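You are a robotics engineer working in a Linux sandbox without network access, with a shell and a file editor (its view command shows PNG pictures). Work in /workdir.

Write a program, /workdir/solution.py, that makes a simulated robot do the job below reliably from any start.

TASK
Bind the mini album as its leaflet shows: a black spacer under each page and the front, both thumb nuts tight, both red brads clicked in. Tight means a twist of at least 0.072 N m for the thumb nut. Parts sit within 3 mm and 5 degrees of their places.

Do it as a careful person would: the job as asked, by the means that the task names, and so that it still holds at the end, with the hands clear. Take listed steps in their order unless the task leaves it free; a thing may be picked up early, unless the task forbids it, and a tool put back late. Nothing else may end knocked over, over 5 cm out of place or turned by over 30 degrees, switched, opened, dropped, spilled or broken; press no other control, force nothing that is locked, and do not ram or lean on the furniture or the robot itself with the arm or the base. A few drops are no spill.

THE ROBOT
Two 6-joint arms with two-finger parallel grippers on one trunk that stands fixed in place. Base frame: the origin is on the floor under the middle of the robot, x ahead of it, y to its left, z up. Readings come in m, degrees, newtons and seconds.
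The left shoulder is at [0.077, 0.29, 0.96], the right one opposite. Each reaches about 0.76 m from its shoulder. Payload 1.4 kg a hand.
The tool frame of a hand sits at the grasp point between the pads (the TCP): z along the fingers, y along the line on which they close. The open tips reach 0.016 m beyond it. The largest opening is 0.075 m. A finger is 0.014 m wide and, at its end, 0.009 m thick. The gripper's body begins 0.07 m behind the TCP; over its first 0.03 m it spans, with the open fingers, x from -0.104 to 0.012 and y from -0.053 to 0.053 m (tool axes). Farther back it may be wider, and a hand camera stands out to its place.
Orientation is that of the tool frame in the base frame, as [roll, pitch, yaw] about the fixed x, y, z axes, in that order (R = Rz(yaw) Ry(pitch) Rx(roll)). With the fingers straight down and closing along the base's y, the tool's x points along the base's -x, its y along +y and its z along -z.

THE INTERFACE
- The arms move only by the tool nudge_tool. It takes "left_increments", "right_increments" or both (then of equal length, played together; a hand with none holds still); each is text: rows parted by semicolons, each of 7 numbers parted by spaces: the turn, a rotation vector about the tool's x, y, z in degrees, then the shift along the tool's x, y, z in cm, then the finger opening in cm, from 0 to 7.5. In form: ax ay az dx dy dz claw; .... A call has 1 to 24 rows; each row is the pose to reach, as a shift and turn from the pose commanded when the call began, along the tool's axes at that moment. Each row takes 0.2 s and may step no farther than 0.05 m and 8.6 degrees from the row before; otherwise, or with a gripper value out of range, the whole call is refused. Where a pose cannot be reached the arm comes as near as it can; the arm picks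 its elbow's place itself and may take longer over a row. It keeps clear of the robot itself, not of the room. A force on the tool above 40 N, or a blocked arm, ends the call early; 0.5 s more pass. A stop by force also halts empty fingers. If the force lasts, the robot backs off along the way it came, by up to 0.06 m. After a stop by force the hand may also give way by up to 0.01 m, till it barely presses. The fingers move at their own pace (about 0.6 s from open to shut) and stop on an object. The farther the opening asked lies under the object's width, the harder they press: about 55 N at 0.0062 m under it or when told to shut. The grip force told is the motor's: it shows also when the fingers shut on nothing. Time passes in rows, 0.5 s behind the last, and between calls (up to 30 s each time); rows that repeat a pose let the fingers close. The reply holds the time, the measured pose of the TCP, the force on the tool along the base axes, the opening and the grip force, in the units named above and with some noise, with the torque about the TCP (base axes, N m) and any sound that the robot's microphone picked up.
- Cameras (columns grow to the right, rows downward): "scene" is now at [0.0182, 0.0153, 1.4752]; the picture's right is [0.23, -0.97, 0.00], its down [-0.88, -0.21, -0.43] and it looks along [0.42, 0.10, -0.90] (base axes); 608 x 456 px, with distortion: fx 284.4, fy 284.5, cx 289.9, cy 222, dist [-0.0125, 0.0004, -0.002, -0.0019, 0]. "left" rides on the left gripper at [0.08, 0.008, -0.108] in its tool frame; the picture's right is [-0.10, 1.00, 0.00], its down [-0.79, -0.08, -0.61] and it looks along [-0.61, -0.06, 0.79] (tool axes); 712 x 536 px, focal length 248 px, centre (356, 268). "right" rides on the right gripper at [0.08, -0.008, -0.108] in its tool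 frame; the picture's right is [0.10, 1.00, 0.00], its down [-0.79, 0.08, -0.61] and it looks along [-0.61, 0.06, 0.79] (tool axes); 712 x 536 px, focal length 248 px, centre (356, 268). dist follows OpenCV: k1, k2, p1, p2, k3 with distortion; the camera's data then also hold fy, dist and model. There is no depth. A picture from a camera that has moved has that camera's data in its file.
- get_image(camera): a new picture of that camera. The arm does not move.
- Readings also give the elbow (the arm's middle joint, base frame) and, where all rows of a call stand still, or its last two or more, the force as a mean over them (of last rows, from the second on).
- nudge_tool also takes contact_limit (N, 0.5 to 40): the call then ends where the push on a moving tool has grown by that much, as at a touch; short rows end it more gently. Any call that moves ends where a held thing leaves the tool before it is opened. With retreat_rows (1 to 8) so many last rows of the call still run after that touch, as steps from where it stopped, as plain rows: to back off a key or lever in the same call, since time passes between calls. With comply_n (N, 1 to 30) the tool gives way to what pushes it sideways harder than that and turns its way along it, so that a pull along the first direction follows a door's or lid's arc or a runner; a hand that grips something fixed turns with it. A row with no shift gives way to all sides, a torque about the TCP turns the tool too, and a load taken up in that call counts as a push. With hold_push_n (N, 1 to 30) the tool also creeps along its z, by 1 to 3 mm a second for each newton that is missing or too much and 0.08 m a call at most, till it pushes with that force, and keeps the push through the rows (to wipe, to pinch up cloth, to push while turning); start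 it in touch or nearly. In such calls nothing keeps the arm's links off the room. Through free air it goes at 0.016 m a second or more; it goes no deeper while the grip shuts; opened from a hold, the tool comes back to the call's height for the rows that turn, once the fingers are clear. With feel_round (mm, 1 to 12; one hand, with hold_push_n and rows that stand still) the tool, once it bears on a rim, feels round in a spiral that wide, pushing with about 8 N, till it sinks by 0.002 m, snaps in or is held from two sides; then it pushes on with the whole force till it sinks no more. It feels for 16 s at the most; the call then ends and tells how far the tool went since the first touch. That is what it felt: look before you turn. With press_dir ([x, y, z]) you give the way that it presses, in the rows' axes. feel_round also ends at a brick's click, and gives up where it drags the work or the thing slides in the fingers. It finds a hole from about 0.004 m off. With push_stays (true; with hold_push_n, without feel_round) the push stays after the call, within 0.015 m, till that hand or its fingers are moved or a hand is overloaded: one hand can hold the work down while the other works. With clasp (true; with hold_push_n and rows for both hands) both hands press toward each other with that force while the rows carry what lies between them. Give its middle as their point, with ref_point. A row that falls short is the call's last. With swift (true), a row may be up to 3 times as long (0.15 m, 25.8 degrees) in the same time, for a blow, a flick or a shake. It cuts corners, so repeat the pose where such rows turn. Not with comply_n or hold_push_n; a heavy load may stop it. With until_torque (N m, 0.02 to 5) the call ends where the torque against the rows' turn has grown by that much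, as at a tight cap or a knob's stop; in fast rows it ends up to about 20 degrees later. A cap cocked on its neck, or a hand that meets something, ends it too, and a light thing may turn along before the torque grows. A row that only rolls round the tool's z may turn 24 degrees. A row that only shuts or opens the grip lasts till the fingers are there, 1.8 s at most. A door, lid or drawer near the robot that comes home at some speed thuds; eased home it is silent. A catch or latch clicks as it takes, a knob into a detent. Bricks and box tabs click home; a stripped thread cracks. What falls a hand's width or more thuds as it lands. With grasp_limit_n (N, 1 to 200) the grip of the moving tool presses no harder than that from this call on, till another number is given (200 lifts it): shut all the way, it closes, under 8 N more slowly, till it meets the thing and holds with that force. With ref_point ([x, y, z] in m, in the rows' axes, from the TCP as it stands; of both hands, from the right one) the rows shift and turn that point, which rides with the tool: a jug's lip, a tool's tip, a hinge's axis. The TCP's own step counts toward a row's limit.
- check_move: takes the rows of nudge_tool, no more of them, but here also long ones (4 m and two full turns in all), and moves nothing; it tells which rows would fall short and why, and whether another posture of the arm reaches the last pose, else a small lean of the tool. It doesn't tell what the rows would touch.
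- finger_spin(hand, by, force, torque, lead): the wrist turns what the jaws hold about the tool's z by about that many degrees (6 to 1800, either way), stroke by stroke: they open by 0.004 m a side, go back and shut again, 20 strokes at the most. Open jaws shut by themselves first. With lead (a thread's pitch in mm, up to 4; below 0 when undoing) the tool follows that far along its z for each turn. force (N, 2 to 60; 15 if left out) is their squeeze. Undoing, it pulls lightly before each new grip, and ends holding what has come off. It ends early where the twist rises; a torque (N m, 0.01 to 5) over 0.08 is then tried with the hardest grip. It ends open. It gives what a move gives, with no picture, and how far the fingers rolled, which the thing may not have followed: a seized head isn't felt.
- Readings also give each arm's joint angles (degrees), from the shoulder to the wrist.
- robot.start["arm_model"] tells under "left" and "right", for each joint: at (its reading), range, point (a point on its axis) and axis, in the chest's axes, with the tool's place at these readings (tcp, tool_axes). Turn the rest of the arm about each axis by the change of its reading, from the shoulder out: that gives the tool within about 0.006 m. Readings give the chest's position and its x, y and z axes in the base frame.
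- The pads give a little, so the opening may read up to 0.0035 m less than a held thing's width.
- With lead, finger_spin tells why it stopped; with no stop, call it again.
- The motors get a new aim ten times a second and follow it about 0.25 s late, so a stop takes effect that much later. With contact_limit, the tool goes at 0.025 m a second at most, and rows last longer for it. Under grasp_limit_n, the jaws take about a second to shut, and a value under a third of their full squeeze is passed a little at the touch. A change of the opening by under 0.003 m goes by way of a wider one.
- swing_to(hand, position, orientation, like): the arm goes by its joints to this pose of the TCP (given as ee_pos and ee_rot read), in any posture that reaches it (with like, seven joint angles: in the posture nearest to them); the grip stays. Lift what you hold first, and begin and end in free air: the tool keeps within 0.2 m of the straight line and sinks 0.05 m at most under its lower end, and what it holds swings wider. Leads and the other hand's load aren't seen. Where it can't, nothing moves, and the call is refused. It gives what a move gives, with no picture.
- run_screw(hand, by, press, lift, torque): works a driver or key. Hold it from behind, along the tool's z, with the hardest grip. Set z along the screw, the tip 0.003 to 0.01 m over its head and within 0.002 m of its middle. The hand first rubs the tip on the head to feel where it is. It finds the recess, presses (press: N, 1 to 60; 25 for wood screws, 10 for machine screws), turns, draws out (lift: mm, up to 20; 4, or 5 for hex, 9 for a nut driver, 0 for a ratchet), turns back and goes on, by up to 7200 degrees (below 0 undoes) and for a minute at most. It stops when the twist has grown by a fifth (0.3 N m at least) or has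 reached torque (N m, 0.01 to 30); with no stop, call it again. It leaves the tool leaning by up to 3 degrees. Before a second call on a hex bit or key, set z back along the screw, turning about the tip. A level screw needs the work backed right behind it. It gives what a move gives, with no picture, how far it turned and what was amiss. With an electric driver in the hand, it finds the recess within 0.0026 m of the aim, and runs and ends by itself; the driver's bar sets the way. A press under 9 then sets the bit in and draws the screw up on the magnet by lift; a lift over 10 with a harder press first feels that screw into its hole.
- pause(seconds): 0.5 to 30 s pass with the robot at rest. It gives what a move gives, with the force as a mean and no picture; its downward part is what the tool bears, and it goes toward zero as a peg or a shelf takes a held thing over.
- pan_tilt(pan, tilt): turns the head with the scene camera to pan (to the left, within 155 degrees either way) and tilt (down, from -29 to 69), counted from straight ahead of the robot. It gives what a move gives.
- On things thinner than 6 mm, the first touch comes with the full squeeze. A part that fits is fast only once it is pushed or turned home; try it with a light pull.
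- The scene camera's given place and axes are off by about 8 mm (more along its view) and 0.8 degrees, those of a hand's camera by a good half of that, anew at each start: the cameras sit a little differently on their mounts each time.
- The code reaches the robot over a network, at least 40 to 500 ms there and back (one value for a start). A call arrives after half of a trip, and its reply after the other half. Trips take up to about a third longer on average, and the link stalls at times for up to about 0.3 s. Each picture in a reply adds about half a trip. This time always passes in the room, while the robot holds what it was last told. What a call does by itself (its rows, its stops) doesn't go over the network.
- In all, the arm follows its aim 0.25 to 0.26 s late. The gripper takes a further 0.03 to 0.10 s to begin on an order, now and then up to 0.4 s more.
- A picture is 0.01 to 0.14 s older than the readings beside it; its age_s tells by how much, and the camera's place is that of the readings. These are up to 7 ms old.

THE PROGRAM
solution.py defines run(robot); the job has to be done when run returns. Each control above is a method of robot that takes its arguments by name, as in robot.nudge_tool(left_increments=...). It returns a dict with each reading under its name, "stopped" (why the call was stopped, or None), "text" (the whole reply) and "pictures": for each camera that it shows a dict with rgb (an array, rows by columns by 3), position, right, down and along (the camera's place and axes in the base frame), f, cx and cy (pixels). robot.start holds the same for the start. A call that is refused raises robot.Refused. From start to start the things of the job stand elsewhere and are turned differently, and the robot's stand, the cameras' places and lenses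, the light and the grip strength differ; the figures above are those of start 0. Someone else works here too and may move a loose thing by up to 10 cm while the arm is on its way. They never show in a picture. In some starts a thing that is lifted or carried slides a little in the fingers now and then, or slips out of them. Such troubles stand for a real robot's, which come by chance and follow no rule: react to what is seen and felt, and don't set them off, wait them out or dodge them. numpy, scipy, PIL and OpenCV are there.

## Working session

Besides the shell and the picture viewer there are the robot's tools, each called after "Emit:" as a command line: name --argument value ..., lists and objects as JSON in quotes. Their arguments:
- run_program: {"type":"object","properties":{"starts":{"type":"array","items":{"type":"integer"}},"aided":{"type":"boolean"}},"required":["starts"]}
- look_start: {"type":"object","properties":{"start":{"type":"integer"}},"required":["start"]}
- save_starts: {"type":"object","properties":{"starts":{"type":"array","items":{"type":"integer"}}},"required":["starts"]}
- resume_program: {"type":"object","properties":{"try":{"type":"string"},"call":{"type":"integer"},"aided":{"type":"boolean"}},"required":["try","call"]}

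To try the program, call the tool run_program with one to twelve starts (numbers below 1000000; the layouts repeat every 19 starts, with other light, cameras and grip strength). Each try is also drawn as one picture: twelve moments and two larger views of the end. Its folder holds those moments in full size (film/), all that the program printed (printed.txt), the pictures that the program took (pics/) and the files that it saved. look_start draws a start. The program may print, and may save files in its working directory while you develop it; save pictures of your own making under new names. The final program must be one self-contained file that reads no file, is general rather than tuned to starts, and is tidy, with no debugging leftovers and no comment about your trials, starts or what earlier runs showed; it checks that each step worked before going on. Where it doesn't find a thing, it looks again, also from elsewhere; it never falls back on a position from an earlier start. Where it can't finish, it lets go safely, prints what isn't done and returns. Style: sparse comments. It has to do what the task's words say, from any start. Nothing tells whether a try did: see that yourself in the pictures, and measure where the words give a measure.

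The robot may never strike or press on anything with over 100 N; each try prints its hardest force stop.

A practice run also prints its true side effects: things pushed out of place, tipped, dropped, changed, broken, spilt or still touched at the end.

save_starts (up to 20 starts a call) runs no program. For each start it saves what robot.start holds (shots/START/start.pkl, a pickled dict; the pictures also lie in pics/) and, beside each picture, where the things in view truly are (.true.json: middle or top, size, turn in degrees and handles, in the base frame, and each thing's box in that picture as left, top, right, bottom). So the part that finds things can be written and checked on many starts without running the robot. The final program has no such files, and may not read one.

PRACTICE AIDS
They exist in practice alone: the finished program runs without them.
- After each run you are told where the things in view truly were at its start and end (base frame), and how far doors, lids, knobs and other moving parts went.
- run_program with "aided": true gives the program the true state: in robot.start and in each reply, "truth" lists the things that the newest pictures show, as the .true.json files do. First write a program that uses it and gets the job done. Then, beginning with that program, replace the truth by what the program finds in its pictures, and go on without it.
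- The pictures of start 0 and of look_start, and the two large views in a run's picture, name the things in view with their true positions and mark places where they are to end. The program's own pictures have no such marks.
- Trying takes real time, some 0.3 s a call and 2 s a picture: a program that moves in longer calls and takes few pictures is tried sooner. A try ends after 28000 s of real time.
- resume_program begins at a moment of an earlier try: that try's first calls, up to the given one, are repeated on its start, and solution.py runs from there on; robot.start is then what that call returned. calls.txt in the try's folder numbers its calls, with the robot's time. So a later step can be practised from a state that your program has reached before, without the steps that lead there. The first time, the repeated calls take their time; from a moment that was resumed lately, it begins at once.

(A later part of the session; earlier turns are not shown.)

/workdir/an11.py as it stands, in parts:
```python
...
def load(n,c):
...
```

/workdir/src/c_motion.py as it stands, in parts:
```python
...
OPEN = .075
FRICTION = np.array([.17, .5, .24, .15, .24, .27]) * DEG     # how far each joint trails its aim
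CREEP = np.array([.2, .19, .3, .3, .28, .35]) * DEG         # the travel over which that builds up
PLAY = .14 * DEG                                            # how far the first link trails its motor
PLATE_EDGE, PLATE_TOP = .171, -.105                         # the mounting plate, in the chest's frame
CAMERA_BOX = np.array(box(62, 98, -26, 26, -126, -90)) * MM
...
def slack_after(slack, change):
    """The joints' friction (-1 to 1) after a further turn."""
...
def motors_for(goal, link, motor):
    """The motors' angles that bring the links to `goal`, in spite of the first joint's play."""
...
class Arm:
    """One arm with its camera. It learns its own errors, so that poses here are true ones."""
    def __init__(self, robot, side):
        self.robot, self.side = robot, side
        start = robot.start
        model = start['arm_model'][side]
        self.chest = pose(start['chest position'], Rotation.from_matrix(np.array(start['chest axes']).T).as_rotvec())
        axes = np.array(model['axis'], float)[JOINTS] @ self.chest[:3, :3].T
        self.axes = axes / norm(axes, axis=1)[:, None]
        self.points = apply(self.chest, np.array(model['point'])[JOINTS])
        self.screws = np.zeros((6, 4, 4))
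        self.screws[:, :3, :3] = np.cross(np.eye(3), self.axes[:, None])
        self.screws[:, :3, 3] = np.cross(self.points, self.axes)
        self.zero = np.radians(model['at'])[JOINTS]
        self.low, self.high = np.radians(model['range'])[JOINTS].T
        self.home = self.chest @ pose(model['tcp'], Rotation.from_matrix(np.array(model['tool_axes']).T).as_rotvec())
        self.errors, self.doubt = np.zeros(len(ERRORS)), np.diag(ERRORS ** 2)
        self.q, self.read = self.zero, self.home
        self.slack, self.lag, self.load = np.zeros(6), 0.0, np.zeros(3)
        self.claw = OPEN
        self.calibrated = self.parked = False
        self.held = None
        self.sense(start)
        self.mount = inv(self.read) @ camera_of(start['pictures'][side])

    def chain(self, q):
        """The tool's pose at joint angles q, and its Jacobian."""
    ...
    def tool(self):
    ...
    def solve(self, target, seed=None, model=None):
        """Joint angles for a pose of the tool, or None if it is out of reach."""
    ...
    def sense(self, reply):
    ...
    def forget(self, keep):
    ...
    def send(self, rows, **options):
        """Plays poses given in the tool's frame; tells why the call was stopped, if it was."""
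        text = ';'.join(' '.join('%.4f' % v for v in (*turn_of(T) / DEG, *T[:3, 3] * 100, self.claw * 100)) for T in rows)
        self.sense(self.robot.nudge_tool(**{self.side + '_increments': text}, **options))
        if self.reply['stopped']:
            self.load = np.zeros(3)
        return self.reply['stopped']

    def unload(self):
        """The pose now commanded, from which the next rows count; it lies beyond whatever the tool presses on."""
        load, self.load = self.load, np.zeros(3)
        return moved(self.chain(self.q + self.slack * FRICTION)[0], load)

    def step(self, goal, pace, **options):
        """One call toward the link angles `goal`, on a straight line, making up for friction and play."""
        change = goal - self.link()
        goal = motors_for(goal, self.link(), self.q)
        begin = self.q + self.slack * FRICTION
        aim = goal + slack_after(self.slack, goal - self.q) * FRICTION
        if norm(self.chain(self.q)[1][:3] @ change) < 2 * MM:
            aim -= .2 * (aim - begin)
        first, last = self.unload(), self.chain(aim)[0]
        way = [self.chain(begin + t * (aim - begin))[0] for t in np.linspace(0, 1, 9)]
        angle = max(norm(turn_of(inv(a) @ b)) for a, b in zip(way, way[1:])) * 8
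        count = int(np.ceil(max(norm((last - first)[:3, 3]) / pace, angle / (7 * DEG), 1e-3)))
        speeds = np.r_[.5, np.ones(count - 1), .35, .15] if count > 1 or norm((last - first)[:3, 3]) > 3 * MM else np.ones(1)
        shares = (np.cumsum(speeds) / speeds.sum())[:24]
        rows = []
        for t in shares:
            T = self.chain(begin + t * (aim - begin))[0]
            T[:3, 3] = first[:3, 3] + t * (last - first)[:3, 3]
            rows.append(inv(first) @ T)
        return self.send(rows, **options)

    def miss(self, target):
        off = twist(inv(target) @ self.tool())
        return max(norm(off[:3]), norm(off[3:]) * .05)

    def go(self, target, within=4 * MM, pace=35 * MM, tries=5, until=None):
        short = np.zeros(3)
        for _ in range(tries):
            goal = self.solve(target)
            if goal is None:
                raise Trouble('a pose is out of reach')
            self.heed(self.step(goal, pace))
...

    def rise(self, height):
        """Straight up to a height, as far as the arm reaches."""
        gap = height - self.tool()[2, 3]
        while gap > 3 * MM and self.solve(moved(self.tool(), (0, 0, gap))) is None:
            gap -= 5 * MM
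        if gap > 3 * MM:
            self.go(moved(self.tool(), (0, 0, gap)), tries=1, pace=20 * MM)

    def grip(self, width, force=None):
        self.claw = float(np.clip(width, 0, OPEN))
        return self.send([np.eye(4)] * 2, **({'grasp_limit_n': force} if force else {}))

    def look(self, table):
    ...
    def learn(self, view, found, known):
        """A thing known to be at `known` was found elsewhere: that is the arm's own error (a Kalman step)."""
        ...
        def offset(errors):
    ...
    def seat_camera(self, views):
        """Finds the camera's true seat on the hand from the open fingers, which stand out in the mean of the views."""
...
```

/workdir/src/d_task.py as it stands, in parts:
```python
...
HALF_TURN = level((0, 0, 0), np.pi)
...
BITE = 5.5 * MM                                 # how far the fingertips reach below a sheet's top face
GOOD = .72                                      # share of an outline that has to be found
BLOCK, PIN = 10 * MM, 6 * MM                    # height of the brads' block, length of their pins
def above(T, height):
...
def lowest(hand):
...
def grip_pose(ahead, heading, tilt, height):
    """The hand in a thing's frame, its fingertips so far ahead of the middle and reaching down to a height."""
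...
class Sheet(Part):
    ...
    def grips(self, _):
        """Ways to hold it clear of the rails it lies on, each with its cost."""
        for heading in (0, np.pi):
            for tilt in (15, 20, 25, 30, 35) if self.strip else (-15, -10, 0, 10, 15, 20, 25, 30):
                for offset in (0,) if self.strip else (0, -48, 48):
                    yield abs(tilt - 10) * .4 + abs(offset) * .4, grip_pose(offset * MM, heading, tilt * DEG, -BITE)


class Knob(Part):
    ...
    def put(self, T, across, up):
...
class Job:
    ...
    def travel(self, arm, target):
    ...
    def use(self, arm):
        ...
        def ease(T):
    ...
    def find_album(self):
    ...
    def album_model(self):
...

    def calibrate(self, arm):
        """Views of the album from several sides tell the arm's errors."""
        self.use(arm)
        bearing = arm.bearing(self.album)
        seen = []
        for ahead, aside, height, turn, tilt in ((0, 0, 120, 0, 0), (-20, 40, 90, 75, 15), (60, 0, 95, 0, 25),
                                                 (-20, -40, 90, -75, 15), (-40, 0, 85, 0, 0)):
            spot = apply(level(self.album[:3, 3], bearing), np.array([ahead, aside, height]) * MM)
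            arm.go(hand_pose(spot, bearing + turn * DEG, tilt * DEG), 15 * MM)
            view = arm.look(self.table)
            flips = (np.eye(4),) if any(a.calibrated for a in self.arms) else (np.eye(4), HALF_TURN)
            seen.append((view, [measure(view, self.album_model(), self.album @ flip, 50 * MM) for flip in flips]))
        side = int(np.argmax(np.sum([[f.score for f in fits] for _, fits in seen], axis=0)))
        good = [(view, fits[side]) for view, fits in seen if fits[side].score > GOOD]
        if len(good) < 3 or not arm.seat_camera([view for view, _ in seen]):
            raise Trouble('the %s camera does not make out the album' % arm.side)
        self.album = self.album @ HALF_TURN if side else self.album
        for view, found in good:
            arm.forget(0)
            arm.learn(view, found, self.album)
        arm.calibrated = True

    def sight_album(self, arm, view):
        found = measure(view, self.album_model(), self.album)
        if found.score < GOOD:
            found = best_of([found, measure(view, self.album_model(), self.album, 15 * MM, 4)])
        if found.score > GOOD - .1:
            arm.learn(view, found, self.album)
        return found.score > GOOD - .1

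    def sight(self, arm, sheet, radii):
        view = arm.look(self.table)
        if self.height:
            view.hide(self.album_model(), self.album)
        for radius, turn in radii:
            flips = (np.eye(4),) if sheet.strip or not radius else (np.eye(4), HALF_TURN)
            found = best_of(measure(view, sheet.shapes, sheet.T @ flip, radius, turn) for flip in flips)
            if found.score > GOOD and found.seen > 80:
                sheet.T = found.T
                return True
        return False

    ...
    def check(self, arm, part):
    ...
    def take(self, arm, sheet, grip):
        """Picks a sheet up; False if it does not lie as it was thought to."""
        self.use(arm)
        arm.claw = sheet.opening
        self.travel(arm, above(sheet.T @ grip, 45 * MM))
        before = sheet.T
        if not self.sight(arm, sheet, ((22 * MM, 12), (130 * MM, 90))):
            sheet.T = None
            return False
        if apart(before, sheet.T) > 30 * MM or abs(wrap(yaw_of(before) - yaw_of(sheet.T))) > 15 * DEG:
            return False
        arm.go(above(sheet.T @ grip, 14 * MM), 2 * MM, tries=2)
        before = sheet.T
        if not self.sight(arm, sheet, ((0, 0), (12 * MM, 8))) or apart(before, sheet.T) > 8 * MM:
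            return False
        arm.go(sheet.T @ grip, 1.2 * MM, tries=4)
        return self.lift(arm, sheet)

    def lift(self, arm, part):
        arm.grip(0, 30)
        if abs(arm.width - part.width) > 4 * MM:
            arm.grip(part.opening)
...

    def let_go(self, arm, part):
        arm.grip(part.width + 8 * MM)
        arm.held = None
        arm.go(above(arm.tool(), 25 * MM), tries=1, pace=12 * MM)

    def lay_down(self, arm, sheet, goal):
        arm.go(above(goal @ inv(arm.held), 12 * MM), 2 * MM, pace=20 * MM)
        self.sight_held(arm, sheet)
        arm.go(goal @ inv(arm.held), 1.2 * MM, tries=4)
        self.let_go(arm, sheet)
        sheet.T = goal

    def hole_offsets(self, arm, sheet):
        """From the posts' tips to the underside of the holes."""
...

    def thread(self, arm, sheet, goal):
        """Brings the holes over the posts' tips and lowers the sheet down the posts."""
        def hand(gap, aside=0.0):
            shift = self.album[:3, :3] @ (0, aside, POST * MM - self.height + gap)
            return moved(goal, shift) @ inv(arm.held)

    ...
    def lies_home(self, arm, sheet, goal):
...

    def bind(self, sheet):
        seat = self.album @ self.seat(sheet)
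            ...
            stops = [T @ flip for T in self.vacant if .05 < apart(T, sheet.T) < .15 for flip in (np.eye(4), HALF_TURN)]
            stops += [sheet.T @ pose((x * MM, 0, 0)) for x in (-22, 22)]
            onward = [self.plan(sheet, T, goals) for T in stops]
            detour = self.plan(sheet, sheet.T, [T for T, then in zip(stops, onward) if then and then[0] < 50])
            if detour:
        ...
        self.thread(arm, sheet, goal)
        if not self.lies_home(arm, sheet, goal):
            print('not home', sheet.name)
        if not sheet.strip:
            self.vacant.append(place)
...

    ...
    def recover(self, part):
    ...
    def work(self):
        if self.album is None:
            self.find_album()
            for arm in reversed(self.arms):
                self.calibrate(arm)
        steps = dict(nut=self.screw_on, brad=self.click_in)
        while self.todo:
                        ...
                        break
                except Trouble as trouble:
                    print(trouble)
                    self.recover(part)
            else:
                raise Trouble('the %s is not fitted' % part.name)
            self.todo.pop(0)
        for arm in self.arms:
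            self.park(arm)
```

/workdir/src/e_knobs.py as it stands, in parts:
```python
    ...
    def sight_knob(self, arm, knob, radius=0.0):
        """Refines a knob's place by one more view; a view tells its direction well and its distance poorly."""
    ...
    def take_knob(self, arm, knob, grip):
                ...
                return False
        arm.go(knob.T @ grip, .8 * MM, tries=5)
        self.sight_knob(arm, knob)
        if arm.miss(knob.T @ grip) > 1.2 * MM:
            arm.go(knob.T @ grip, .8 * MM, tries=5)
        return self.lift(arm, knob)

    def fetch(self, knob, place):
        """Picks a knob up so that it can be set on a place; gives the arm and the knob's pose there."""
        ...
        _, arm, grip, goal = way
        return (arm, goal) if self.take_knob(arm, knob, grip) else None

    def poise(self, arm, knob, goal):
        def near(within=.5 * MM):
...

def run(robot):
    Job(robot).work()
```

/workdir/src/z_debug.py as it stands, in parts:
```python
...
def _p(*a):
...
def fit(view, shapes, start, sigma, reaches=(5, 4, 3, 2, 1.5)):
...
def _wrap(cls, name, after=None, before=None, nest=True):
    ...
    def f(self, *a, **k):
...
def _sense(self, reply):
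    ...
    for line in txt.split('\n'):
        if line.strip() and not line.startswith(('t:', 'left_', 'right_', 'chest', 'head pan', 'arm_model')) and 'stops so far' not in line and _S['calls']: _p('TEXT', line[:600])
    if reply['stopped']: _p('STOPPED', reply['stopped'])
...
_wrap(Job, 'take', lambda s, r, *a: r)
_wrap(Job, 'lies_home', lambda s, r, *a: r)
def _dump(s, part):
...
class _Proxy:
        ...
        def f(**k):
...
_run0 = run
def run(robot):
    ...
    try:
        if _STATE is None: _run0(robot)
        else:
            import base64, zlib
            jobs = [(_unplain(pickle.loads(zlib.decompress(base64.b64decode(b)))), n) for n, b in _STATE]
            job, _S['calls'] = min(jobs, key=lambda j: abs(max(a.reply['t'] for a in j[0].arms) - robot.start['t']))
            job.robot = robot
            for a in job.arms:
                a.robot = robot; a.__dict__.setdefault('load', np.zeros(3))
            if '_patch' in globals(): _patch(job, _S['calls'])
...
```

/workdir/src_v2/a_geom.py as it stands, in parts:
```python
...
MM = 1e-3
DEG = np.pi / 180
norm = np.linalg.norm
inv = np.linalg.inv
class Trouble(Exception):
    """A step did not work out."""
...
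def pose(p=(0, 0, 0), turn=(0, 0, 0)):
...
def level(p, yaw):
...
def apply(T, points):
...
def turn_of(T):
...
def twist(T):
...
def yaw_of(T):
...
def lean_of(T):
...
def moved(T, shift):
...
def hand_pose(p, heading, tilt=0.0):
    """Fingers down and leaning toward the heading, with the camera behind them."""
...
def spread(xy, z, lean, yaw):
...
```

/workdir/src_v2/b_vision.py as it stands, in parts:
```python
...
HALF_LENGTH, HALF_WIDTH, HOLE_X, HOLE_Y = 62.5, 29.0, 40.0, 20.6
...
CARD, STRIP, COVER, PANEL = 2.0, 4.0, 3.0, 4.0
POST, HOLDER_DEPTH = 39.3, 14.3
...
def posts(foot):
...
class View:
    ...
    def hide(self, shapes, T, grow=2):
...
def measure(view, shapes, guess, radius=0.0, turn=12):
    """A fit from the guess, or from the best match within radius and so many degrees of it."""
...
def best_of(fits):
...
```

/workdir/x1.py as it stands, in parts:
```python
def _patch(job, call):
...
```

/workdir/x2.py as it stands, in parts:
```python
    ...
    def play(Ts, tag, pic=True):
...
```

```bash
cd /workdir && python3 - <<'EOP'
import pickle,numpy as np
np.set_printoptions(suppress=True,precision=1,linewidth=200)
for d,t0,t1 in (('011_start3',812,852),('011_start3',783,792),('009_start7',983,1066),('009_start7',835,912)):
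    print(d)
    for l in pickle.load(open('runs/%s/log.pkl'%d,'rb')):
        if l[0]=='sense' and t0<l[-1]<t1: print(l[-1],np.degrees(l[2]),l[3][:3,3]*1000,l[4],l[5],l[6])
EOP
grep -v "learn\|walnut\|joints allow" runs/011_start3/trace.txt | cut -c1-330 | tail -42
```

```text
011_start3
814.2 [ 51.2  21.9 130.7 -11.  105.3  15. ] [335.6  -9.6 802.8] [-1.5, -1.5, 1.1] [0.0, 0.05, 0.03] 0.0136
820.7 [ 51.7  22.9 130.5 -11.9 106.2  16.2] [335.2  -7.  798.8] [-0.6, -1.1, 0.3] [0.02, 0.0, -0.03] 0.0136
824.0 [ 51.8  22.7 130.4 -11.  106.2  16.2] [333.9  -8.1 799.3] [0.8, 0.2, -1.4] [0.05, -0.02, 0.05] 0.0136
842.4 [ 52.1  25.5 136.4 -27.2 105.8  17.2] [335.3  -0.1 786.6] [-7.6, -0.4, 10.5] [-0.01, -0.1, -0.14] 0.0136
845.8 [ 52.3  25.7 136.5 -28.1 105.2  17.2] [333.8   4.  786.9] [-6.7, 2.0, 8.9] [-0.16, -0.05, -0.1] 0.0222
847.7 [ 51.1  22.4 135.3 -16.9 106.5  16.8] [330.1 -21.4 790. ] [0.6, 1.4, 1.8] [-0.06, 0.08, 0.07] 0.0223
850.1 [ 50.9  14.7 132.6  -6.5 107.   16.7] [332.  -22.6 831.5] [-0.6, 0.2, -0.4] [0.03, 0.0, 0.03] 0.0745
011_start3
783.4 [25.  71.8 47.5 19.4 87.6 -4.3] [637.6 -26.  765. ] [3.0, 2.3, 0.9] [0.02, 0.05, -0.01] 0.0319
784.9 [25.1 72.4 46.2 20.5 87.7 -4.2] [637.7 -25.8 764.5] [-3.8, -1.8, 1.0] [0.03, -0.03, 0.02] 0.0319
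787.4 [25.  72.7 45.8 20.4 87.5 -4.2] [639.2 -25.1 765. ] [-3.0, -1.0, 1.2] [0.02, -0.01, 0.01] 0.0136
789.2 [25.1 72.5 44.7 23.4 87.6 -4. ] [634.4 -27.1 767.5] [-0.6, -0.2, -1.7] [0.01, -0.06, 0.01] 0.0136
791.2 [25.  68.4 36.5 35.4 87.4 -4.1] [636.  -26.7 839.4] [-8.9, -3.9, -1.1] [0.03, -0.08, 0.0] 0.0136
009_start7
983.9 [35.5 53.2 63.3 61.6 87.7 -4.9] [417.6 -41.  821.1] [-0.7, -0.8, -0.9] [0.05, 0.01, -0.02] 0.0167
986.0 [35.3 52.4 65.  60.  87.2 -5.1] [418.2 -41.5 819.7] [1.7, 2.1, 1.1] [-0.05, -0.02, 0.01] 0.0167
1057.5 [ 28.6  41.   90.   45.1  85.  117.9] [432.8 -35.6 809.5] [-0.4, -0.9, 2.4] [0.01, 0.08, -0.01] 0.0751
1060.9 [ 28.6  41.2  89.9  47.3  84.1 117.5] [423.6 -37.8 808.2] [-0.1, 0.6, 3.3] [-0.03, 0.1, -0.02] 0.0263
1062.5 [ 28.8  39.6  88.5  50.4  85.1 117.5] [424.1 -39.2 824. ] [-2.2, -1.2, -1.4] [0.04, -0.01, 0.03] 0.0262
1063.9 [ 28.7  37.4  87.   53.7  85.7 117.8] [425.5 -41.1 844.8] [0.2, 0.5, -0.6] [0.0, -0.01, 0.03] 0.0751
009_start7
836.5 [45.5 52.5 65.3 60.3 88.6  5.3] [361.5  18.4 818.4] [-2.0, -0.8, 0.5] [0.0, 0.05, -0.01] 0.0167
837.7 [45.3 52.5 64.7 60.7 88.5  5.4] [363.   18.7 820.3] [-2.0, -0.5, -0.8] [0.03, -0.04, 0.01] 0.0167
838.9 [45.7 52.5 64.4 61.1 88.7  5.7] [361.   20.3 821.7] [-1.7, -2.2, -0.8] [0.03, 0.03, 0.03] 0.0167
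839.7 [45.6 52.9 64.1 61.3 88.2  5.1] [361.   20.5 820.4] [-7.2, -7.7, 0.8] [-0.01, -0.08, -0.05] 0.0167
841.3 [45.9 51.5 67.3 58.1 89.   5.7] [360.4  20.8 816.8] [7.5, 6.7, -0.1] [-0.03, 0.11, 0.02] 0.0167
904.6 [ 40.2  38.6  93.5  45.5  87.7 117.7] [364.5  17.3 809.6] [-0.1, 0.2, -0.2] [-0.01, 0.03, 0.01] 0.0751
908.0 [ 40.2  38.6  93.4  45.9  87.6 117.6] [363.2  16.4 809.5] [0.4, -0.4, 0.0] [0.01, 0.05, 0.0] 0.0258
909.6 [ 40.2  36.8  90.8  50.5  87.7 117.7] [363.8  17.2 831.3] [0.2, 0.2, -0.8] [0.04, 0.04, 0.0] 0.0258
911.0 [ 40.3  35.3  90.3  52.2  87.8 117.7] [363.3  16.5 843.8] [-0.4, -0.1, -1.5] [0.02, 0.02, -0.02] 0.0749
  872     o016 red 0.97 30 [ 1.45 -0.45 -0.53 -0.    0.04  0.  ] (5 fits)
  872   scout -> [674.6 -51.8 762.6] yaw 0.0 lean 0.0
  872  click_in ==== brad call 532
  872   plan -> brad cost 30 right grip [-8. -3. 17.] tilt 47
  877   go -> [666. -55. 847.] x1 off [-0.15 -0.5  -2.53] [ 0.24  0.06 -0.44] F [11.7, 4.7, -0.3] w 32.6
  879   go -> [666. -55. 824.] x1 off [-0.32  0.34 -0.97] [-0.3   0.27  0.22] F [0.3, -0.2, 0.2] w 32.6
  879     o017 red 1.0 33 [ 2.87  1.35 -3.13 -0.01  0.02 -0.  ] 
  879   sight_knob -> True [675.8 -51.3 760.4] yaw 0.0 lean 0.0 sd [2.62 1.36 1.54]
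  881   go -> [668. -55. 795.] x1 off [-1.91 -0.11 -1.08] [-0.09  0.36 -0.03] F [-3.1, -1.0, 0.0] w 32.6
  881     o018 red 1.0 32 [ 2.12  1.59 -0.95 -0.01  0.03 -0.  ] 
  881   sight_knob -> True [676.5 -50.6 760. ] yaw 0.0 lean 0.0 sd [1.7  0.89 0.74]
  883   go -> [668. -54. 784.] x1 off [0.99 0.56 1.91] [ 0.07 -0.12  0.03] F [-3.4, -1.3, -0.2] w 32.6
  883     o019 red 1.0 32 [ 0.99  1.27  0.01 -0.01  0.03 -0.  ] 
  883   sight_knob -> True [676.3 -50.1 760.2] yaw 0.0 lean 0.0 sd [1.47 0.78 0.53]
  886   go -> [668. -53. 777.] x2 off [0.07 0.27 0.48] [ 0.21 -0.39  0.07] F [-3.3, -1.3, 0.3] w 32.6
  886     o020 red 1.0 32 [-0.17  0.03 -0.09 -0.01  0.02 -0.  ] 
  886   sight_knob -> True [676.3 -50.1 760.2] yaw 0.0 lean 0.0 sd [1.34 0.72 0.41]
  888   grip -> w 13.3 f 27.3
  890   go -> [670. -52. 790.] x1 off [-1.51 -0.57 -1.97] [-0.41  1.13 -0.03] F [1.9, 0.6, -1.1] w 13.3
  892   go -> [669. -53. 847.] x1 off [-1.04 -0.45  3.84] [ 0.11 -0.39  0.02] F [13.0, 5.4, -1.3] w 13.3
  895   go -> [403. -63. 847.] x1 off [-1.46  4.95 -0.84] [ 0.24 -0.15  0.45] F [2.8, 0.4, -0.8] w 13.3
  896   go -> [403. -63. 834.] x1 off [-0.82 -1.64 -2.85] [-0.28  0.36 -0.09] F [-1.2, 0.6, 0.9] w 13.3
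  896     o021 red 0.95 19 [-0.01  0.05  0.36 -0.    0.02  0.  ] 
  896   check -> [ 0.58 -1.88 15.1  -0.41  0.23 45.32]
  901   go -> [403. -63. 824.] x2 off [ 0.02 -0.32 -0.41] [-0.21  0.07 -0.04] F [3.2, 1.5, -0.8] w 13.4
  901     o022 red 0.89 19 [-0.03  0.07  0.37 -0.04  0.01  0.  ] 
  901   check -> [ 0.28 -0.27  7.58 -0.22 -0.02 45.37]
  907   press -> [403. -63. 814.] x0 off [0.55 1.22 3.39] [ 0.36 -0.43  0.25] F [-0.9, -1.7, 1.4] w 13.3
  907     o023 red 0.84 19 [-0.01  0.04  0.13 -0.1   0.04  0.  ] 
  907   check -> [-0.5   1.42  1.46  0.51 -0.26 45.66]
  914   press -> [403. -63. 808.] x0 off [2.94 2.45 7.72] [ 0.46 -0.6   0.02] F [0.0, -1.1, 0.6] w 13.3
  914     o024 red 0.84 19 [ 0.02 -0.    0.1  -0.04  0.04 -0.  ] 
  914   check -> [ 0.35  4.05 -0.2   0.68 -0.39 45.43]
  918   go -> [406. -61. 816.] x1 off [-1.48 -1.27  3.75] [-0.24  0.32 -0.09] F [1.4, 0.4, -1.7] w 13.3
  936   TEXT the right tool went since the first touch: [-0.0018, -0.0051, -0.0039]
  936     o025 red 0.89 19 [ 0.01  0.01  0.44 -0.05  0.02 -0.  ] 
  936   check -> [ 4.57  2.28 -6.28  9.97 -6.09 45.15]
  940   grip -> w 22.3 f 0.0
  941   TEXT heard: thud
  941   go -> [405. -70. 832.] x1 off [-19.57 -10.27 -32.62] [-4.17  7.28  0.9 ] F [-1.6, -0.2, -0.4] w 22.4
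  944  go -> [385. -80. 877.] x1 off [-5.63 -3.32 -5.54] [-1.08  1.6   0.26] F [0.3, -0.2, -1.3] w 22.4
  947  go -> [ 250. -370. 1000.] x1 off [-0.83  0.32  0.34] [-0.35 -0.7   0.01] F [-1.6, 0.0, -1.6] w 22.4
```

```bash
cd /workdir && cat > an31.py <<'EOP'
from lib import *
import pickle
class R: pass
for d,s in (('011_start3',3),('009_start0',0),('009_start7',7),('009_start3',3)):
    r=R(); r.start=pickle.load(open('shots/%d/start.pkl'%s,'rb'))
    arms={k:Arm(r,k) for k in('left','right')}
    L=pickle.load(open('runs/%s/log.pkl'%d,'rb')); last={'left':[], 'right':[]}
    for l in L:
        if l[0]=='sense': last[l[1]].append(l)
        if l[0]=='step' and len(last[l[1]])>2:
            a=arms[l[1]]; b,c=last[l[1]][-2:]; _,_,q0,goal,q1,s0=l
            tau=[a.chain(x[2])[1].T@np.r_[x[4],x[5]] for x in (b,c)]
            if max(b[4][2],c[4][2])>5.5 and abs(b[4][2]-c[4][2])>4:
                y=q1-goal; dt=tau[1]-tau[0]
                print(d,c[-1],'dq',y/DEG,'dtau',dt,'K',dt/y)
EOP
python3 an31.py
```

```text
011_start3 847.7 dq [-0.97  1.93 -0.35  5.07  1.36 -0.37] dtau [-2.2   2.11  0.32  0.25  0.54 -0.21] K [129.85  62.52 -51.59   2.81  22.69  32.39]
011_start3 941.3 dq [-0.12  2.43 -0.58  6.53 -1.28  0.02] dtau [ 0.36  3.51  2.15  1.51 -0.25 -0.02] K [-174.39   82.64 -212.31   13.21   11.29  -38.74]
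009_start0 147.6 dq [ 0.15 -0.39 -0.16  2.97 -0.05  0.85] dtau [ 0.83 -1.74 -0.47  0.52 -0.12  0.1 ] K [311.61 253.83 167.99   9.95 128.04   7.06]
009_start0 156.2 dq [ 0.08 -0.88  0.74  2.58 -0.17  0.3 ] dtau [ 0.39 -1.99  0.17  1.24 -0.08  0.24] K [270.68 130.41  13.15  27.42  28.63  46.03]
009_start0 159.0 dq [-0.1   3.77  1.79 -3.11 -0.93 -0.43] dtau [ 0.06  4.16  0.15 -1.78 -0.07 -0.37] K [-36.65  63.18   4.83  32.79   4.12  48.74]
009_start0 160.3 dq [-0.1   3.22  0.52  3.02 -0.87  0.14] dtau [-0.53  4.5   2.54 -0.17 -0.1  -0.01] K [293.07  80.09 277.13  -3.27   6.83  -5.77]
009_start7 121.4 dq [-0.04 -2.55 -1.07  3.26  0.23 -0.1 ] dtau [-0.21 -3.98 -2.35 -0.07  0.32 -0.03] K [306.61  89.35 125.94  -1.25  81.4   17.52]
009_start7 123.0 dq [ 0.33 -2.06 -1.32  3.3   1.41  0.07] dtau [ 0.79 -2.5  -0.68  0.69  0.   -0.02] K [136.73  69.4   29.53  12.05   0.06 -13.1 ]
009_start7 125.8 dq [-0.04  1.25  1.85 -3.18 -1.3  -0.05] dtau [-0.47  4.9   3.1   0.3  -0.26 -0.06] K [603.82 224.82  95.8   -5.47  11.61  64.49]
009_start7 307.7 dq [ 0.02 -1.58 -1.29  3.06 -0.2  -0.17] dtau [ 0.25 -2.84 -0.75  0.75 -0.24 -0.14] K [924.16 102.88  33.24  14.01  65.85  47.93]
009_start7 308.9 dq [ 0.    0.49 -0.64  0.57 -0.27  0.07] dtau [ 0.41  2.46 -0.26 -1.47 -0.02  0.25] K [41162.56   287.06    23.36  -146.89     4.4    201.95]
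009_start7 354.1 dq [-0.02 -1.29 -0.66  1.6  -0.33 -0.25] dtau [-0.36 -2.28 -1.    0.23  0.03 -0.07] K [819.81 101.44  87.37   8.12  -5.69  15.35]
009_start7 355.5 dq [-0.01 -1.27 -0.49  1.56 -0.01  0.03] dtau [ 0.05 -2.82 -1.83 -0.32 -0.03  0.2 ] K [-266.02  127.91  215.5   -11.72  224.73  344.72]
009_start3 201.6 dq [ 0.25 -2.26 -0.85  3.01  0.93  0.01] dtau [-0.07 -3.37 -0.43  1.35  0.17  0.06] K [-15.42  85.59  29.33  25.68  10.33 508.9 ]
009_start3 206.8 dq [-0.17  2.13  1.32 -2.46 -0.37 -0.05] dtau [-0.05  4.68  2.12 -0.48 -0.1   0.02] K [ 18.31 126.19  92.47  11.29  15.44 -23.17]
009_start3 419.2 dq [ 0.08 -1.12 -0.57  1.5   0.2  -0.23] dtau [-0.15 -1.54 -0.01  0.84  0.14 -0.13] K [-110.33   78.68    1.32   32.     39.31   32.68]
009_start3 420.9 dq [ 0.   -0.97 -0.64  1.5   0.09 -0.03] dtau [ 0.5  -2.47 -1.25  0.12 -0.15 -0.01] K [2532081.93     145.28     112.16       4.76     -90.89      25.96]
```

```bash
cd /workdir; python3 - <<'EOP'
s=open('src/c_motion.py').read()
s=s.replace("PLAY = .14 * DEG ","STIFFNESS = np.array([80, 80, 80, 10, 10, 10])              # N m per radian\nPLAY = .14 * DEG ")
s=s.replace("self.slack, self.lag, self.load = np.zeros(6), 0.0, np.zeros(3)","self.slack, self.lag, self.load = np.zeros(6), 0.0, np.zeros(6)")
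a=s.index("        if self.reply['stopped']:\n            self.load"); b=s.index("    def rise(")
s=s[:a]+'''        if self.reply['stopped']:
            self.load = np.zeros(6)
            raise Trouble('the %s arm was stopped: %s' % (self.side, self.reply['stopped']))

    def command(self):
        """The joints' present aim, from which the next rows count; under load it lies beyond what the tool touches."""
        return self.q + self.slack * FRICTION + self.load

    def step(self, goal, pace):
        """One call toward the link angles `goal`, on a straight line, making up for friction and play."""
        change = goal - self.link()
        goal = motors_for(goal, self.link(), self.q)
        begin = self.command()
        aim = goal + slack_after(self.slack, goal - self.q) * FRICTION
        if norm(self.chain(self.q)[1][:3] @ change) < 2 * MM:
            aim -= .2 * (aim - begin + self.load)
        first, last = self.chain(begin)[0], self.chain(aim)[0]
        way = [self.chain(begin + t * (aim - begin))[0] for t in np.linspace(0, 1, 9)]
        angle = max(norm(turn_of(inv(a) @ b)) for a, b in zip(way, way[1:])) * 8
        count = int(np.ceil(max(norm((last - first)[:3, 3]) / pace, angle / (7 * DEG), 1e-3)))
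        speeds = np.r_[.5, np.ones(count - 1), .35, .15] if count > 1 or norm((last - first)[:3, 3]) > 3 * MM else np.ones(1)
        rows = []
        for t in (np.cumsum(speeds) / speeds.sum())[:24]:
            T = self.chain(begin + t * (aim - begin))[0]
            T[:3, 3] = first[:3, 3] + t * (last - first)[:3, 3]
            rows.append(inv(first) @ T)
        self.load = np.zeros(6)
        self.send(rows)

    def miss(self, target):
        off = twist(inv(target) @ self.tool())
        return max(norm(off[:3]), norm(off[3:]) * .05)

    def angles(self, target, seed=None):
        goal = self.solve(target, seed)
        if goal is None:
            raise Trouble('a pose is out of reach')
        return goal

    def go(self, target, within=4 * MM, pace=35 * MM, tries=5, until=None):
        goal, short = self.angles(target), np.zeros(6)
        for _ in range(tries):
            self.step(goal, pace)
            if until() if until else self.miss(target) < within:
                break
            if 'out of reach' in self.reply['text'] and self.miss(target) > 4 * MM:
                raise Trouble('the %s arm falls short of a pose' % self.side)
            before, short = short, goal - self.link()
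            first, second = (self.chain(self.q)[1][:3] @ np.c_[before, short]).T
            if norm(first) < 30 * MM and first @ second > (4 * MM) ** 2:
                self.load = before + short
                break

    def press(self, target, sway=np.zeros((2, 3)), force=0.0, rows=18):
        """Goes to a pose and bears down there, swaying two ways so that what is held can find its way in."""
        start, first = self.tool(), self.chain(self.command())[0]
        way = twist(inv(start) @ target)
        weight = -force * self.chain(self.q)[1][2] / STIFFNESS
        link, motor, slack = self.link(), self.q, self.slack
        poses = []
        for k in range(1, rows + 1):
            t, bearing = np.clip([k / (.45 * rows), k / (.3 * rows) - 1], 0, 1)
            swing = np.sin(k * np.pi / np.array([3, 4.5])) @ sway * (k < rows)
            goal = self.angles(moved(start @ pose(t * way[:3], t * way[3:]), swing), link)
            turned = motors_for(goal, link, motor)
            link, motor, slack = goal, turned, slack_after(slack, turned - motor)
            aim = motor + slack * FRICTION + bearing * weight + (1 - t) * self.load
            poses.append(inv(first) @ self.chain(aim)[0])
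        self.send(poses)
        self.load = aim - self.q - self.slack * FRICTION

    def relax(self):
        if self.load.any():
            self.step(self.link(), 8 * MM)

'''+s[b:]
s=s.replace('"""Plays poses given in the tool\'s frame; tells why the call was stopped, if it was."""','"""Plays poses given in the tool\'s frame."""')
s=s.replace("        return self.send([np.eye(4)] * 2,","        self.send([np.eye(4)] * 2,")
open('src/c_motion.py','w').write(s)

s=open('src/d_task.py').read()
s=s.replace("for offset in (0,) if self.strip else (0, -48, 48):\n                    yield abs(tilt - 10) * .4 + abs(offset) * .4,",
 "for offset in (0,) if self.strip else (0, -12, 12, -48, 48):\n                    yield abs(tilt - 10) * .4 + abs(offset) * .4 + 8 * (offset > 20),")
# calibrate
a=s.index("    def calibrate("); b=s.index("    def sight(self")
s=s[:a]+'''    def calibrate(self, arm):
        """Views of the album from several sides tell the arm's errors."""
        def match(view, flip, shift):
            found = measure(view, self.album_model(), moved(self.album @ flip, shift), 50 * MM)
            for lift in (18, -18, 36, -36):
                if found.score < GOOD + .1:
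                    guess = moved(self.album @ flip, shift + (0, 0, lift * MM))
                    found = best_of([found, measure(view, self.album_model(), guess, 50 * MM)])
            return found

        self.use(arm)
        arm.claw = OPEN
        bearing = arm.bearing(self.album)
        views = []
        for ahead, aside, height, turn, tilt in ((0, 0, 120, 0, 0), (-20, 40, 90, 75, 15), (60, 0, 95, 0, 25),
                                                 (-20, -40, 90, -75, 15), (-40, 0, 85, 0, 0)):
            spot = apply(level(self.album[:3, 3], bearing), np.array([ahead, aside, height]) * MM)
            arm.go(hand_pose(spot, bearing + turn * DEG, tilt * DEG), 15 * MM)
            views.append(arm.look(self.table))
        flips = (np.eye(4),) if any(a.calibrated for a in self.arms) else (np.eye(4), HALF_TURN)
        first = best_of(match(views[0], flip, np.zeros(3)) for flip in flips)
        shift = (first.T - self.album)[:3, 3] * (first.score > GOOD)
        trials = [[match(view, flip, shift) for view in views] for flip in flips]
        side = int(np.argmax([sum(f.score for f in fits) for fits in trials]))
        good = [(view, found) for view, found in zip(views, trials[side]) if found.score > GOOD]
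        if len(good) < 3 or not arm.seat_camera(views):
            raise Trouble('the %s camera does not make out the album' % arm.side)
        self.album = self.album @ flips[side]
        for view, found in good:
            arm.forget(0)
            arm.learn(view, found, self.album)
        arm.calibrated = True

    def sight_album(self, arm, view):
        found = measure(view, self.album_model(), self.album)
        if found.score < GOOD and found.seen > 250:
            found = best_of([found, measure(view, self.album_model(), self.album, 15 * MM, 4)])
        good = found.score > GOOD - .1 and (found.seen > 250 or norm((found.T - self.album)[:3, 3]) < 4 * MM)
        if good:
            arm.learn(view, found, self.album)
        return good

'''+s[b:]
s=s.replace('''        arm.go(sheet.T @ grip, 1.2 * MM, tries=4)
        return self.lift(arm, sheet)

    def lift(self, arm, part):
        arm.grip(0, 30)
''','''        self.reach(arm, sheet.T @ grip, 2.5 * MM, 2 * MM, .8 * MM)
        return self.lift(arm, sheet)

    def reach(self, arm, target, across, below, over):
        def there():
            off = (arm.tool() - target)[:3, 3]
            return norm(off[:2]) < across and -below < off[2] < over

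        arm.go(target, tries=8, until=there)
        arm.relax()

    def lift(self, arm, part):
        arm.grip(0, 50)
''')
s=s.replace('''    def let_go(self, arm, part):
        arm.grip''','''    def let_go(self, arm, part):
        arm.relax()
        arm.grip''')
s=s.replace("        arm.go(goal @ inv(arm.held), 1.2 * MM, tries=4)\n","        self.reach(arm, goal @ inv(arm.held), 2 * MM, 2 * MM, MM)\n")
a=s.index("    def thread("); b=s.index("    def bind(")
s=s[:a]+'''    def sway(self, along, across):
        return self.album[:3, :2].T * [[along * MM], [across * MM]]

    def thread(self, arm, sheet, goal):
        """Brings the holes over the posts' tips and lowers the sheet down the posts."""
        def hand(gap, aside=0.0):
            shift = self.album[:3, :3] @ (0, aside, POST * MM - self.height + gap)
            return moved(goal, shift) @ inv(arm.held)

        def poised(within=MM):
            off = self.hole_offsets(arm, sheet)
            return norm(off[:, :2], axis=1).max() < within and off[:, 2].max() < 5 * MM

        def depths():
            return -self.hole_offsets(arm, sheet)[:, 2]

        def on_posts():
            return depths().min() > 2 * MM and poised(4 * MM)

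        self.travel(arm, hand(14 * MM, (-12 if sheet.strip else -22) * MM))
        self.check(arm, sheet)
        for _ in range(4):
            for _ in range(3):
                arm.go(hand(3 * MM), tries=4, until=poised)
                self.check(arm, sheet)
                if poised(1.3 * MM) or on_posts():
                    break
            for _ in range(3):
                if not on_posts() and np.ptp(depths()) < 7 * MM:
                    arm.press(hand(-5 * MM), self.sway(1.2, 1))
                    self.check(arm, sheet)
            if on_posts():
                break
            arm.go(above(arm.tool(), 8 * MM + max(depths().max(), 0)), tries=1, pace=8 * MM)
            self.check(arm, sheet)
        else:
            raise Trouble('the %s does not go on the posts' % sheet.name)
        floor = self.album[2, 3] + self.height + (STRIP * MM if sheet.strip else 0) + 1.2 * MM
        for _ in range(5):
            rest = floor - lowest(hand(0))
            gap = max(rest, self.height - POST * MM, SHOULDER - 6 * MM if depths().min() < 1.5 * MM - SHOULDER else -1)
            arm.press(hand(gap), self.sway(1, .5), rows=12)
            self.check(arm, sheet)
            if depths().min() > -max(rest, self.height - POST * MM) - 3 * MM or np.ptp(depths()) > 10 * MM:
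                break
        self.let_go(arm, sheet)

    def gaps(self, arm, sheet, goal):
        """How high a sheet hangs over its place at each post; None if it is not seen on them."""
        view = arm.look(self.table)
        starts = [goal] + [above(goal, lift * MM) @ pose(turn=(0, a * DEG, 0)) for lift, a in ((6, 0), (4, 5), (4, -5), (14, 0))]
        fits = []
        for T in starts:
            if not fits or fits[0].score < GOOD + .1:
                fits.append(fit(view, sheet.shapes, T, spread(1, 5, 3, .5), (8, 6, 4, 3, 2, 1.5)))
        found = best_of(fits)
        relative = inv(view.camera) @ found.T
        view.hide(sheet.shapes, found.T)
        self.sight_album(arm, view)
        if found.score < GOOD - .15:
            return None
        holes = apply(inv(self.album) @ view.camera @ relative, sheet.holes)
        return holes[np.argsort(holes[:, 0]), 2] - self.height

    def pat(self, arm, place, force, sway=(0, 0)):
        """Bears down with the shut fingertips on a point given in the album's frame."""
        spot = level(apply(self.album, place), 0)
        headings = yaw_of(self.album) + np.arange(4) * np.pi / 2
        hand = max((spot @ grip_pose(0, heading, 0, 0) for heading in headings), key=lambda T: arm.ease(T, 0))
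        arm.claw = 0
        self.travel(arm, above(hand, 15 * MM))
        self.sight_album(arm, arm.look(self.table))
        self.reach(arm, above(hand, 3 * MM), 1.5 * MM, 3 * MM, 2 * MM)
        arm.press(hand, self.sway(*sway), force)
        arm.relax()
        arm.claw = 40 * MM
        arm.go(above(hand, 30 * MM), tries=1, pace=12 * MM)

    def settle(self, arm, sheet, goal):
        """Sees that a sheet has slid all the way down, and presses it down if not."""
        for again in range(4):
            gaps = self.gaps(arm, sheet, goal)
            if gaps is not None and gaps.max() < 2 * MM:
                return
            gaps = np.zeros(2) if gaps is None else gaps
            x = np.clip((gaps[1] - gaps[0]) * 4, -20 * MM, 20 * MM)
            self.pat(self.arms[0] if not self.arms[0].parked else arm, (x, HOLE_Y * MM, self.height + sheet.thickness + max(gaps.mean(), 0)), 4, (1.5, 1))
        print('not home', sheet.name)

'''+s[b:]
s=s.replace('''        if not self.lies_home(arm, sheet, goal):
            print('not home', sheet.name)
''','''        self.settle(arm, sheet, goal)
''')
s=s.replace("            stops += [sheet.T @ pose((x * MM, 0, 0)) for x in (-22, 22)]\n","")
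s=s.replace("GOOD = .72 ","SHOULDER = -9.5 * MM                            # where a post's thread ends, from its tip\nGOOD = .72 ")
s=s.replace('''        if self.album is None:
            self.find_album()
            for arm in reversed(self.arms):
                self.calibrate(arm)
''','''        if self.album is None:
            self.find_album()
            for arm in reversed(self.arms):
                self.calibrate(arm)
''')
s=s.replace('''                except Trouble as trouble:
                    print(trouble)
                    self.recover(part)
''','''                except Trouble as trouble:
                    print(trouble)
                    try:
                        self.recover(part)
                    except Trouble as trouble:
                        print(trouble)
''')
open('src/d_task.py','w').write(s)

s=open('src/e_knobs.py').read()
s=s.replace('''        arm.go(knob.T @ grip, .8 * MM, tries=5)
        self.sight_knob(arm, knob)
        if arm.miss(knob.T @ grip) > 1.2 * MM:
            arm.go(knob.T @ grip, .8 * MM, tries=5)
        return self.lift(arm, knob)
''','''        self.reach(arm, knob.T @ grip, 1.2 * MM, MM, MM)
        self.sight_knob(arm, knob)
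        if arm.miss(knob.T @ grip) > 1.6 * MM:
            self.reach(arm, knob.T @ grip, 1.2 * MM, MM, MM)
        return True
''')
s=s.replace("return (arm, goal) if self.take_knob(arm, knob, grip) else None","return (arm, goal) if self.take_knob(arm, knob, grip) and self.tow(arm, knob) and self.lift(arm, knob) else None")
s=s.replace("    def fetch(self",'''    def tow(self, arm, knob):
        return True

    def fetch(self''')
a=s.index("    def poise("); b=s.index("def run(robot)")
s=s[:a]+'''    def offset(self, arm, goal):
        return (arm.tool() @ arm.held - goal)[:3, 3]

    def poise(self, arm, knob, goal):
        def near(within=.7 * MM):
            off = self.offset(arm, goal)
            return norm(off[:2]) < within and abs(off[2]) < 2 * MM

        for _ in range(3):
            arm.go(goal @ inv(arm.held), tries=6, until=near)
            self.check(arm, knob)
            if near(MM):
                break

    def screw_on(self, nut):
        seat = self.album @ self.seat(nut)
        label = self.album @ pose((0, -8 * MM, self.height))
        got = self.fetch(nut, label)
        if not got:
            return False
        arm, goal = got
        if lean_of(arm.held) < np.pi - 4 * DEG:
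            self.travel(arm, above(goal, 12 * MM) @ inv(arm.held))
            self.check(arm, nut)
            arm.go(above(goal, 3 * MM) @ inv(arm.held), 1.5 * MM)
            self.check(arm, nut)
            arm.press(goal @ inv(arm.held), force=1, rows=6)
            nut.put(level(np.r_[(arm.tool() @ arm.held)[:2, 3], label[2, 3]], 0), 1.5 * MM, .3 * MM)
            self.let_go(arm, nut)
            nut.upright = True
            return False
        goal = level(seat[:3, 3], yaw_of(goal))
        tip = POST * MM - self.height
        self.travel(arm, above(goal, tip + 12 * MM) @ inv(arm.held))
        self.check(arm, nut)
        self.poise(arm, nut, above(goal, tip + 2 * MM))
        arm.press(above(goal, tip - 2 * MM) @ inv(arm.held), self.sway(.8, .8), 1)
        self.check(arm, nut)
        arm.relax()
        for _ in range(7):
            arm.sense(self.robot.finger_spin(hand=arm.side, by=720, force=15, torque=.11, lead=.8))
            _p('SPUN', twist(inv(seat) @ arm.tool() @ arm.held) / _U, arm.width, arm.reply['right_wrist_force'], arm.reply['right_wrist_torque'])
            arm.claw = nut.opening
            arm.go(above(goal, tip + 3 * MM) @ inv(arm.held), 2 * MM)
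            nut.put(above(seat, 4 * MM), .2 * MM, 4 * MM)
            self.sight_knob(arm, nut)
            self.reach(arm, above(goal, (nut.T - seat)[2, 3] + 1.5 * MM) @ inv(arm.held), MM, MM, MM)
        self.let_go(arm, nut)
        self.fitted.append(nut)
        return True

    def click_in(self, brad):
        seat = self.album @ self.seat(brad)
        got = self.fetch(brad, seat)
        if not got:
            return False
        arm, goal = got
        self.travel(arm, above(goal, PIN + 12 * MM) @ inv(arm.held))
        self.check(arm, brad)
        for _ in range(4):
            self.poise(arm, brad, above(goal, PIN + 2.5 * MM))
            arm.press(above(goal, PIN - MM) @ inv(arm.held), self.sway(1, 1), 1.5, 24)
            self.check(arm, brad)
            if self.offset(arm, goal)[2] < PIN - 1.5 * MM:
                break
        for force in (4, 8, 14, 20):
            arm.press(goal @ inv(arm.held), force=force, rows=10)
            heard = arm.reply['text']
            self.check(arm, brad)
            if 'click' in heard:
                break
        self.let_go(arm, brad)
        brad.put(seat, .3 * MM, 4 * MM)
        self.sight_knob(arm, brad)
        if 'click' not in heard:
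            self.pat(arm, (*brad.place, self.height + 10 * MM), 25)
            brad.put(seat, .3 * MM, 4 * MM)
            self.sight_knob(arm, brad)
        self.fitted.append(brad)
        return True


'''+s[b:]
open('src/e_knobs.py','w').write(s)
s=open('src/z_debug.py').read()
s=s.replace("'stops so far' not in line","'stops so far' not in line and 'joints allow' not in line")
s=s.replace("_wrap(Job, 'lies_home', lambda s, r, *a: r)","_wrap(Job, 'gaps', lambda s, r, *a: r if r is None else r / MM, nest=False)\n_wrap(Job, 'pat', None, lambda s, a, *r: r)")
s=s.replace("        if _STATE is None: _run0(robot)\n","        if _STATE is None:\n            job = Job(robot)\n            if '_patch' in globals(): _patch(job, robot.start)\n            job.work()\n")
s=s.replace("a.__dict__.setdefault('load', np.zeros(3))","a.__dict__.setdefault('load', np.zeros(6))")
open('src/z_debug.py','w').write(s)
EOP
cat > an32.py <<'EOP'
from lib import *
class R: pass
r=R(); r.start=pickle.load(open('shots/11/start.pkl','rb')); a=Arm(r,'right')
print(a.points[0], a.low/DEG, a.high/DEG)
print([ (s,pickle.load(open('shots/%d/start.pkl'%s,'rb'))['head pan, tilt']) for s in range(19)])
for tilt in (40,44,47,50,52,55,60):
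    out=[]
    for rr in np.arange(.64,.75,.002):
        T=level((a.points[0,0]+rr*np.cos(.35),a.points[0,1]+rr*np.sin(.35),.755),0)@grip_pose(3*MM,.35,tilt*DEG,1.5*MM)
        q=a.solve(T)
        if q is not None: out.append((rr,q[2]/DEG,apply(T,CAMERA_BOX)[:,2].min()-.745))
    print(tilt,np.round(np.array(out[-6:])*(1000,1,1000)).tolist())
EOP
python3 an32.py
```

```text
[ 0.06 -0.3   0.92] [-148.  -88.    2.  -88.    2. -118.] [173. 118. 175.  88. 178. 118.]
[(0, [13.4, 64.4]), (1, [-1.0, 64.1]), (2, [6.9, 62.8]), (3, [7.5, 63.6]), (4, [10.5, 63.4]), (5, [-1.2, 63.4]), (6, [-1.7, 64.5]), (7, [0.8, 64.0]), (8, [1.1, 63.1]), (9, [0.8, 63.9]), (10, [8.2, 63.9]), (11, [0.5, 64.6]), (12, [-2.0, 64.1]), (13, [11.2, 61.4]), (14, [8.1, 63.2]), (15, [5.1, 63.9]), (16, [12.4, 64.1]), (17, [6.6, 63.3]), (18, [11.7, 63.5])]
40 [[652.0, 38.0, 34.0], [654.0, 36.0, 34.0], [656.0, 34.0, 34.0], [658.0, 31.0, 34.0], [660.0, 28.0, 34.0], [662.0, 23.0, 34.0]]
44 [[668.0, 38.0, 24.0], [670.0, 36.0, 24.0], [672.0, 33.0, 24.0], [674.0, 31.0, 24.0], [676.0, 27.0, 24.0], [678.0, 23.0, 24.0]]
47 [[680.0, 37.0, 17.0], [682.0, 35.0, 17.0], [684.0, 32.0, 17.0], [686.0, 29.0, 17.0], [688.0, 26.0, 17.0], [690.0, 20.0, 17.0]]
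50 [[690.0, 38.0, 9.0], [692.0, 36.0, 9.0], [694.0, 33.0, 9.0], [696.0, 30.0, 9.0], [698.0, 27.0, 9.0], [700.0, 22.0, 9.0]]
52 [[698.0, 37.0, 4.0], [700.0, 34.0, 4.0], [702.0, 32.0, 4.0], [704.0, 28.0, 4.0], [706.0, 24.0, 4.0], [708.0, 17.0, 4.0]]
55 [[706.0, 38.0, -3.0], [708.0, 36.0, -3.0], [710.0, 34.0, -3.0], [712.0, 31.0, -3.0], [714.0, 28.0, -3.0], [716.0, 24.0, -3.0]]
60 [[722.0, 37.0, -15.0], [724.0, 34.0, -15.0], [726.0, 32.0, -15.0], [728.0, 29.0, -15.0], [730.0, 25.0, -15.0], [732.0, 18.0, -15.0]]
```

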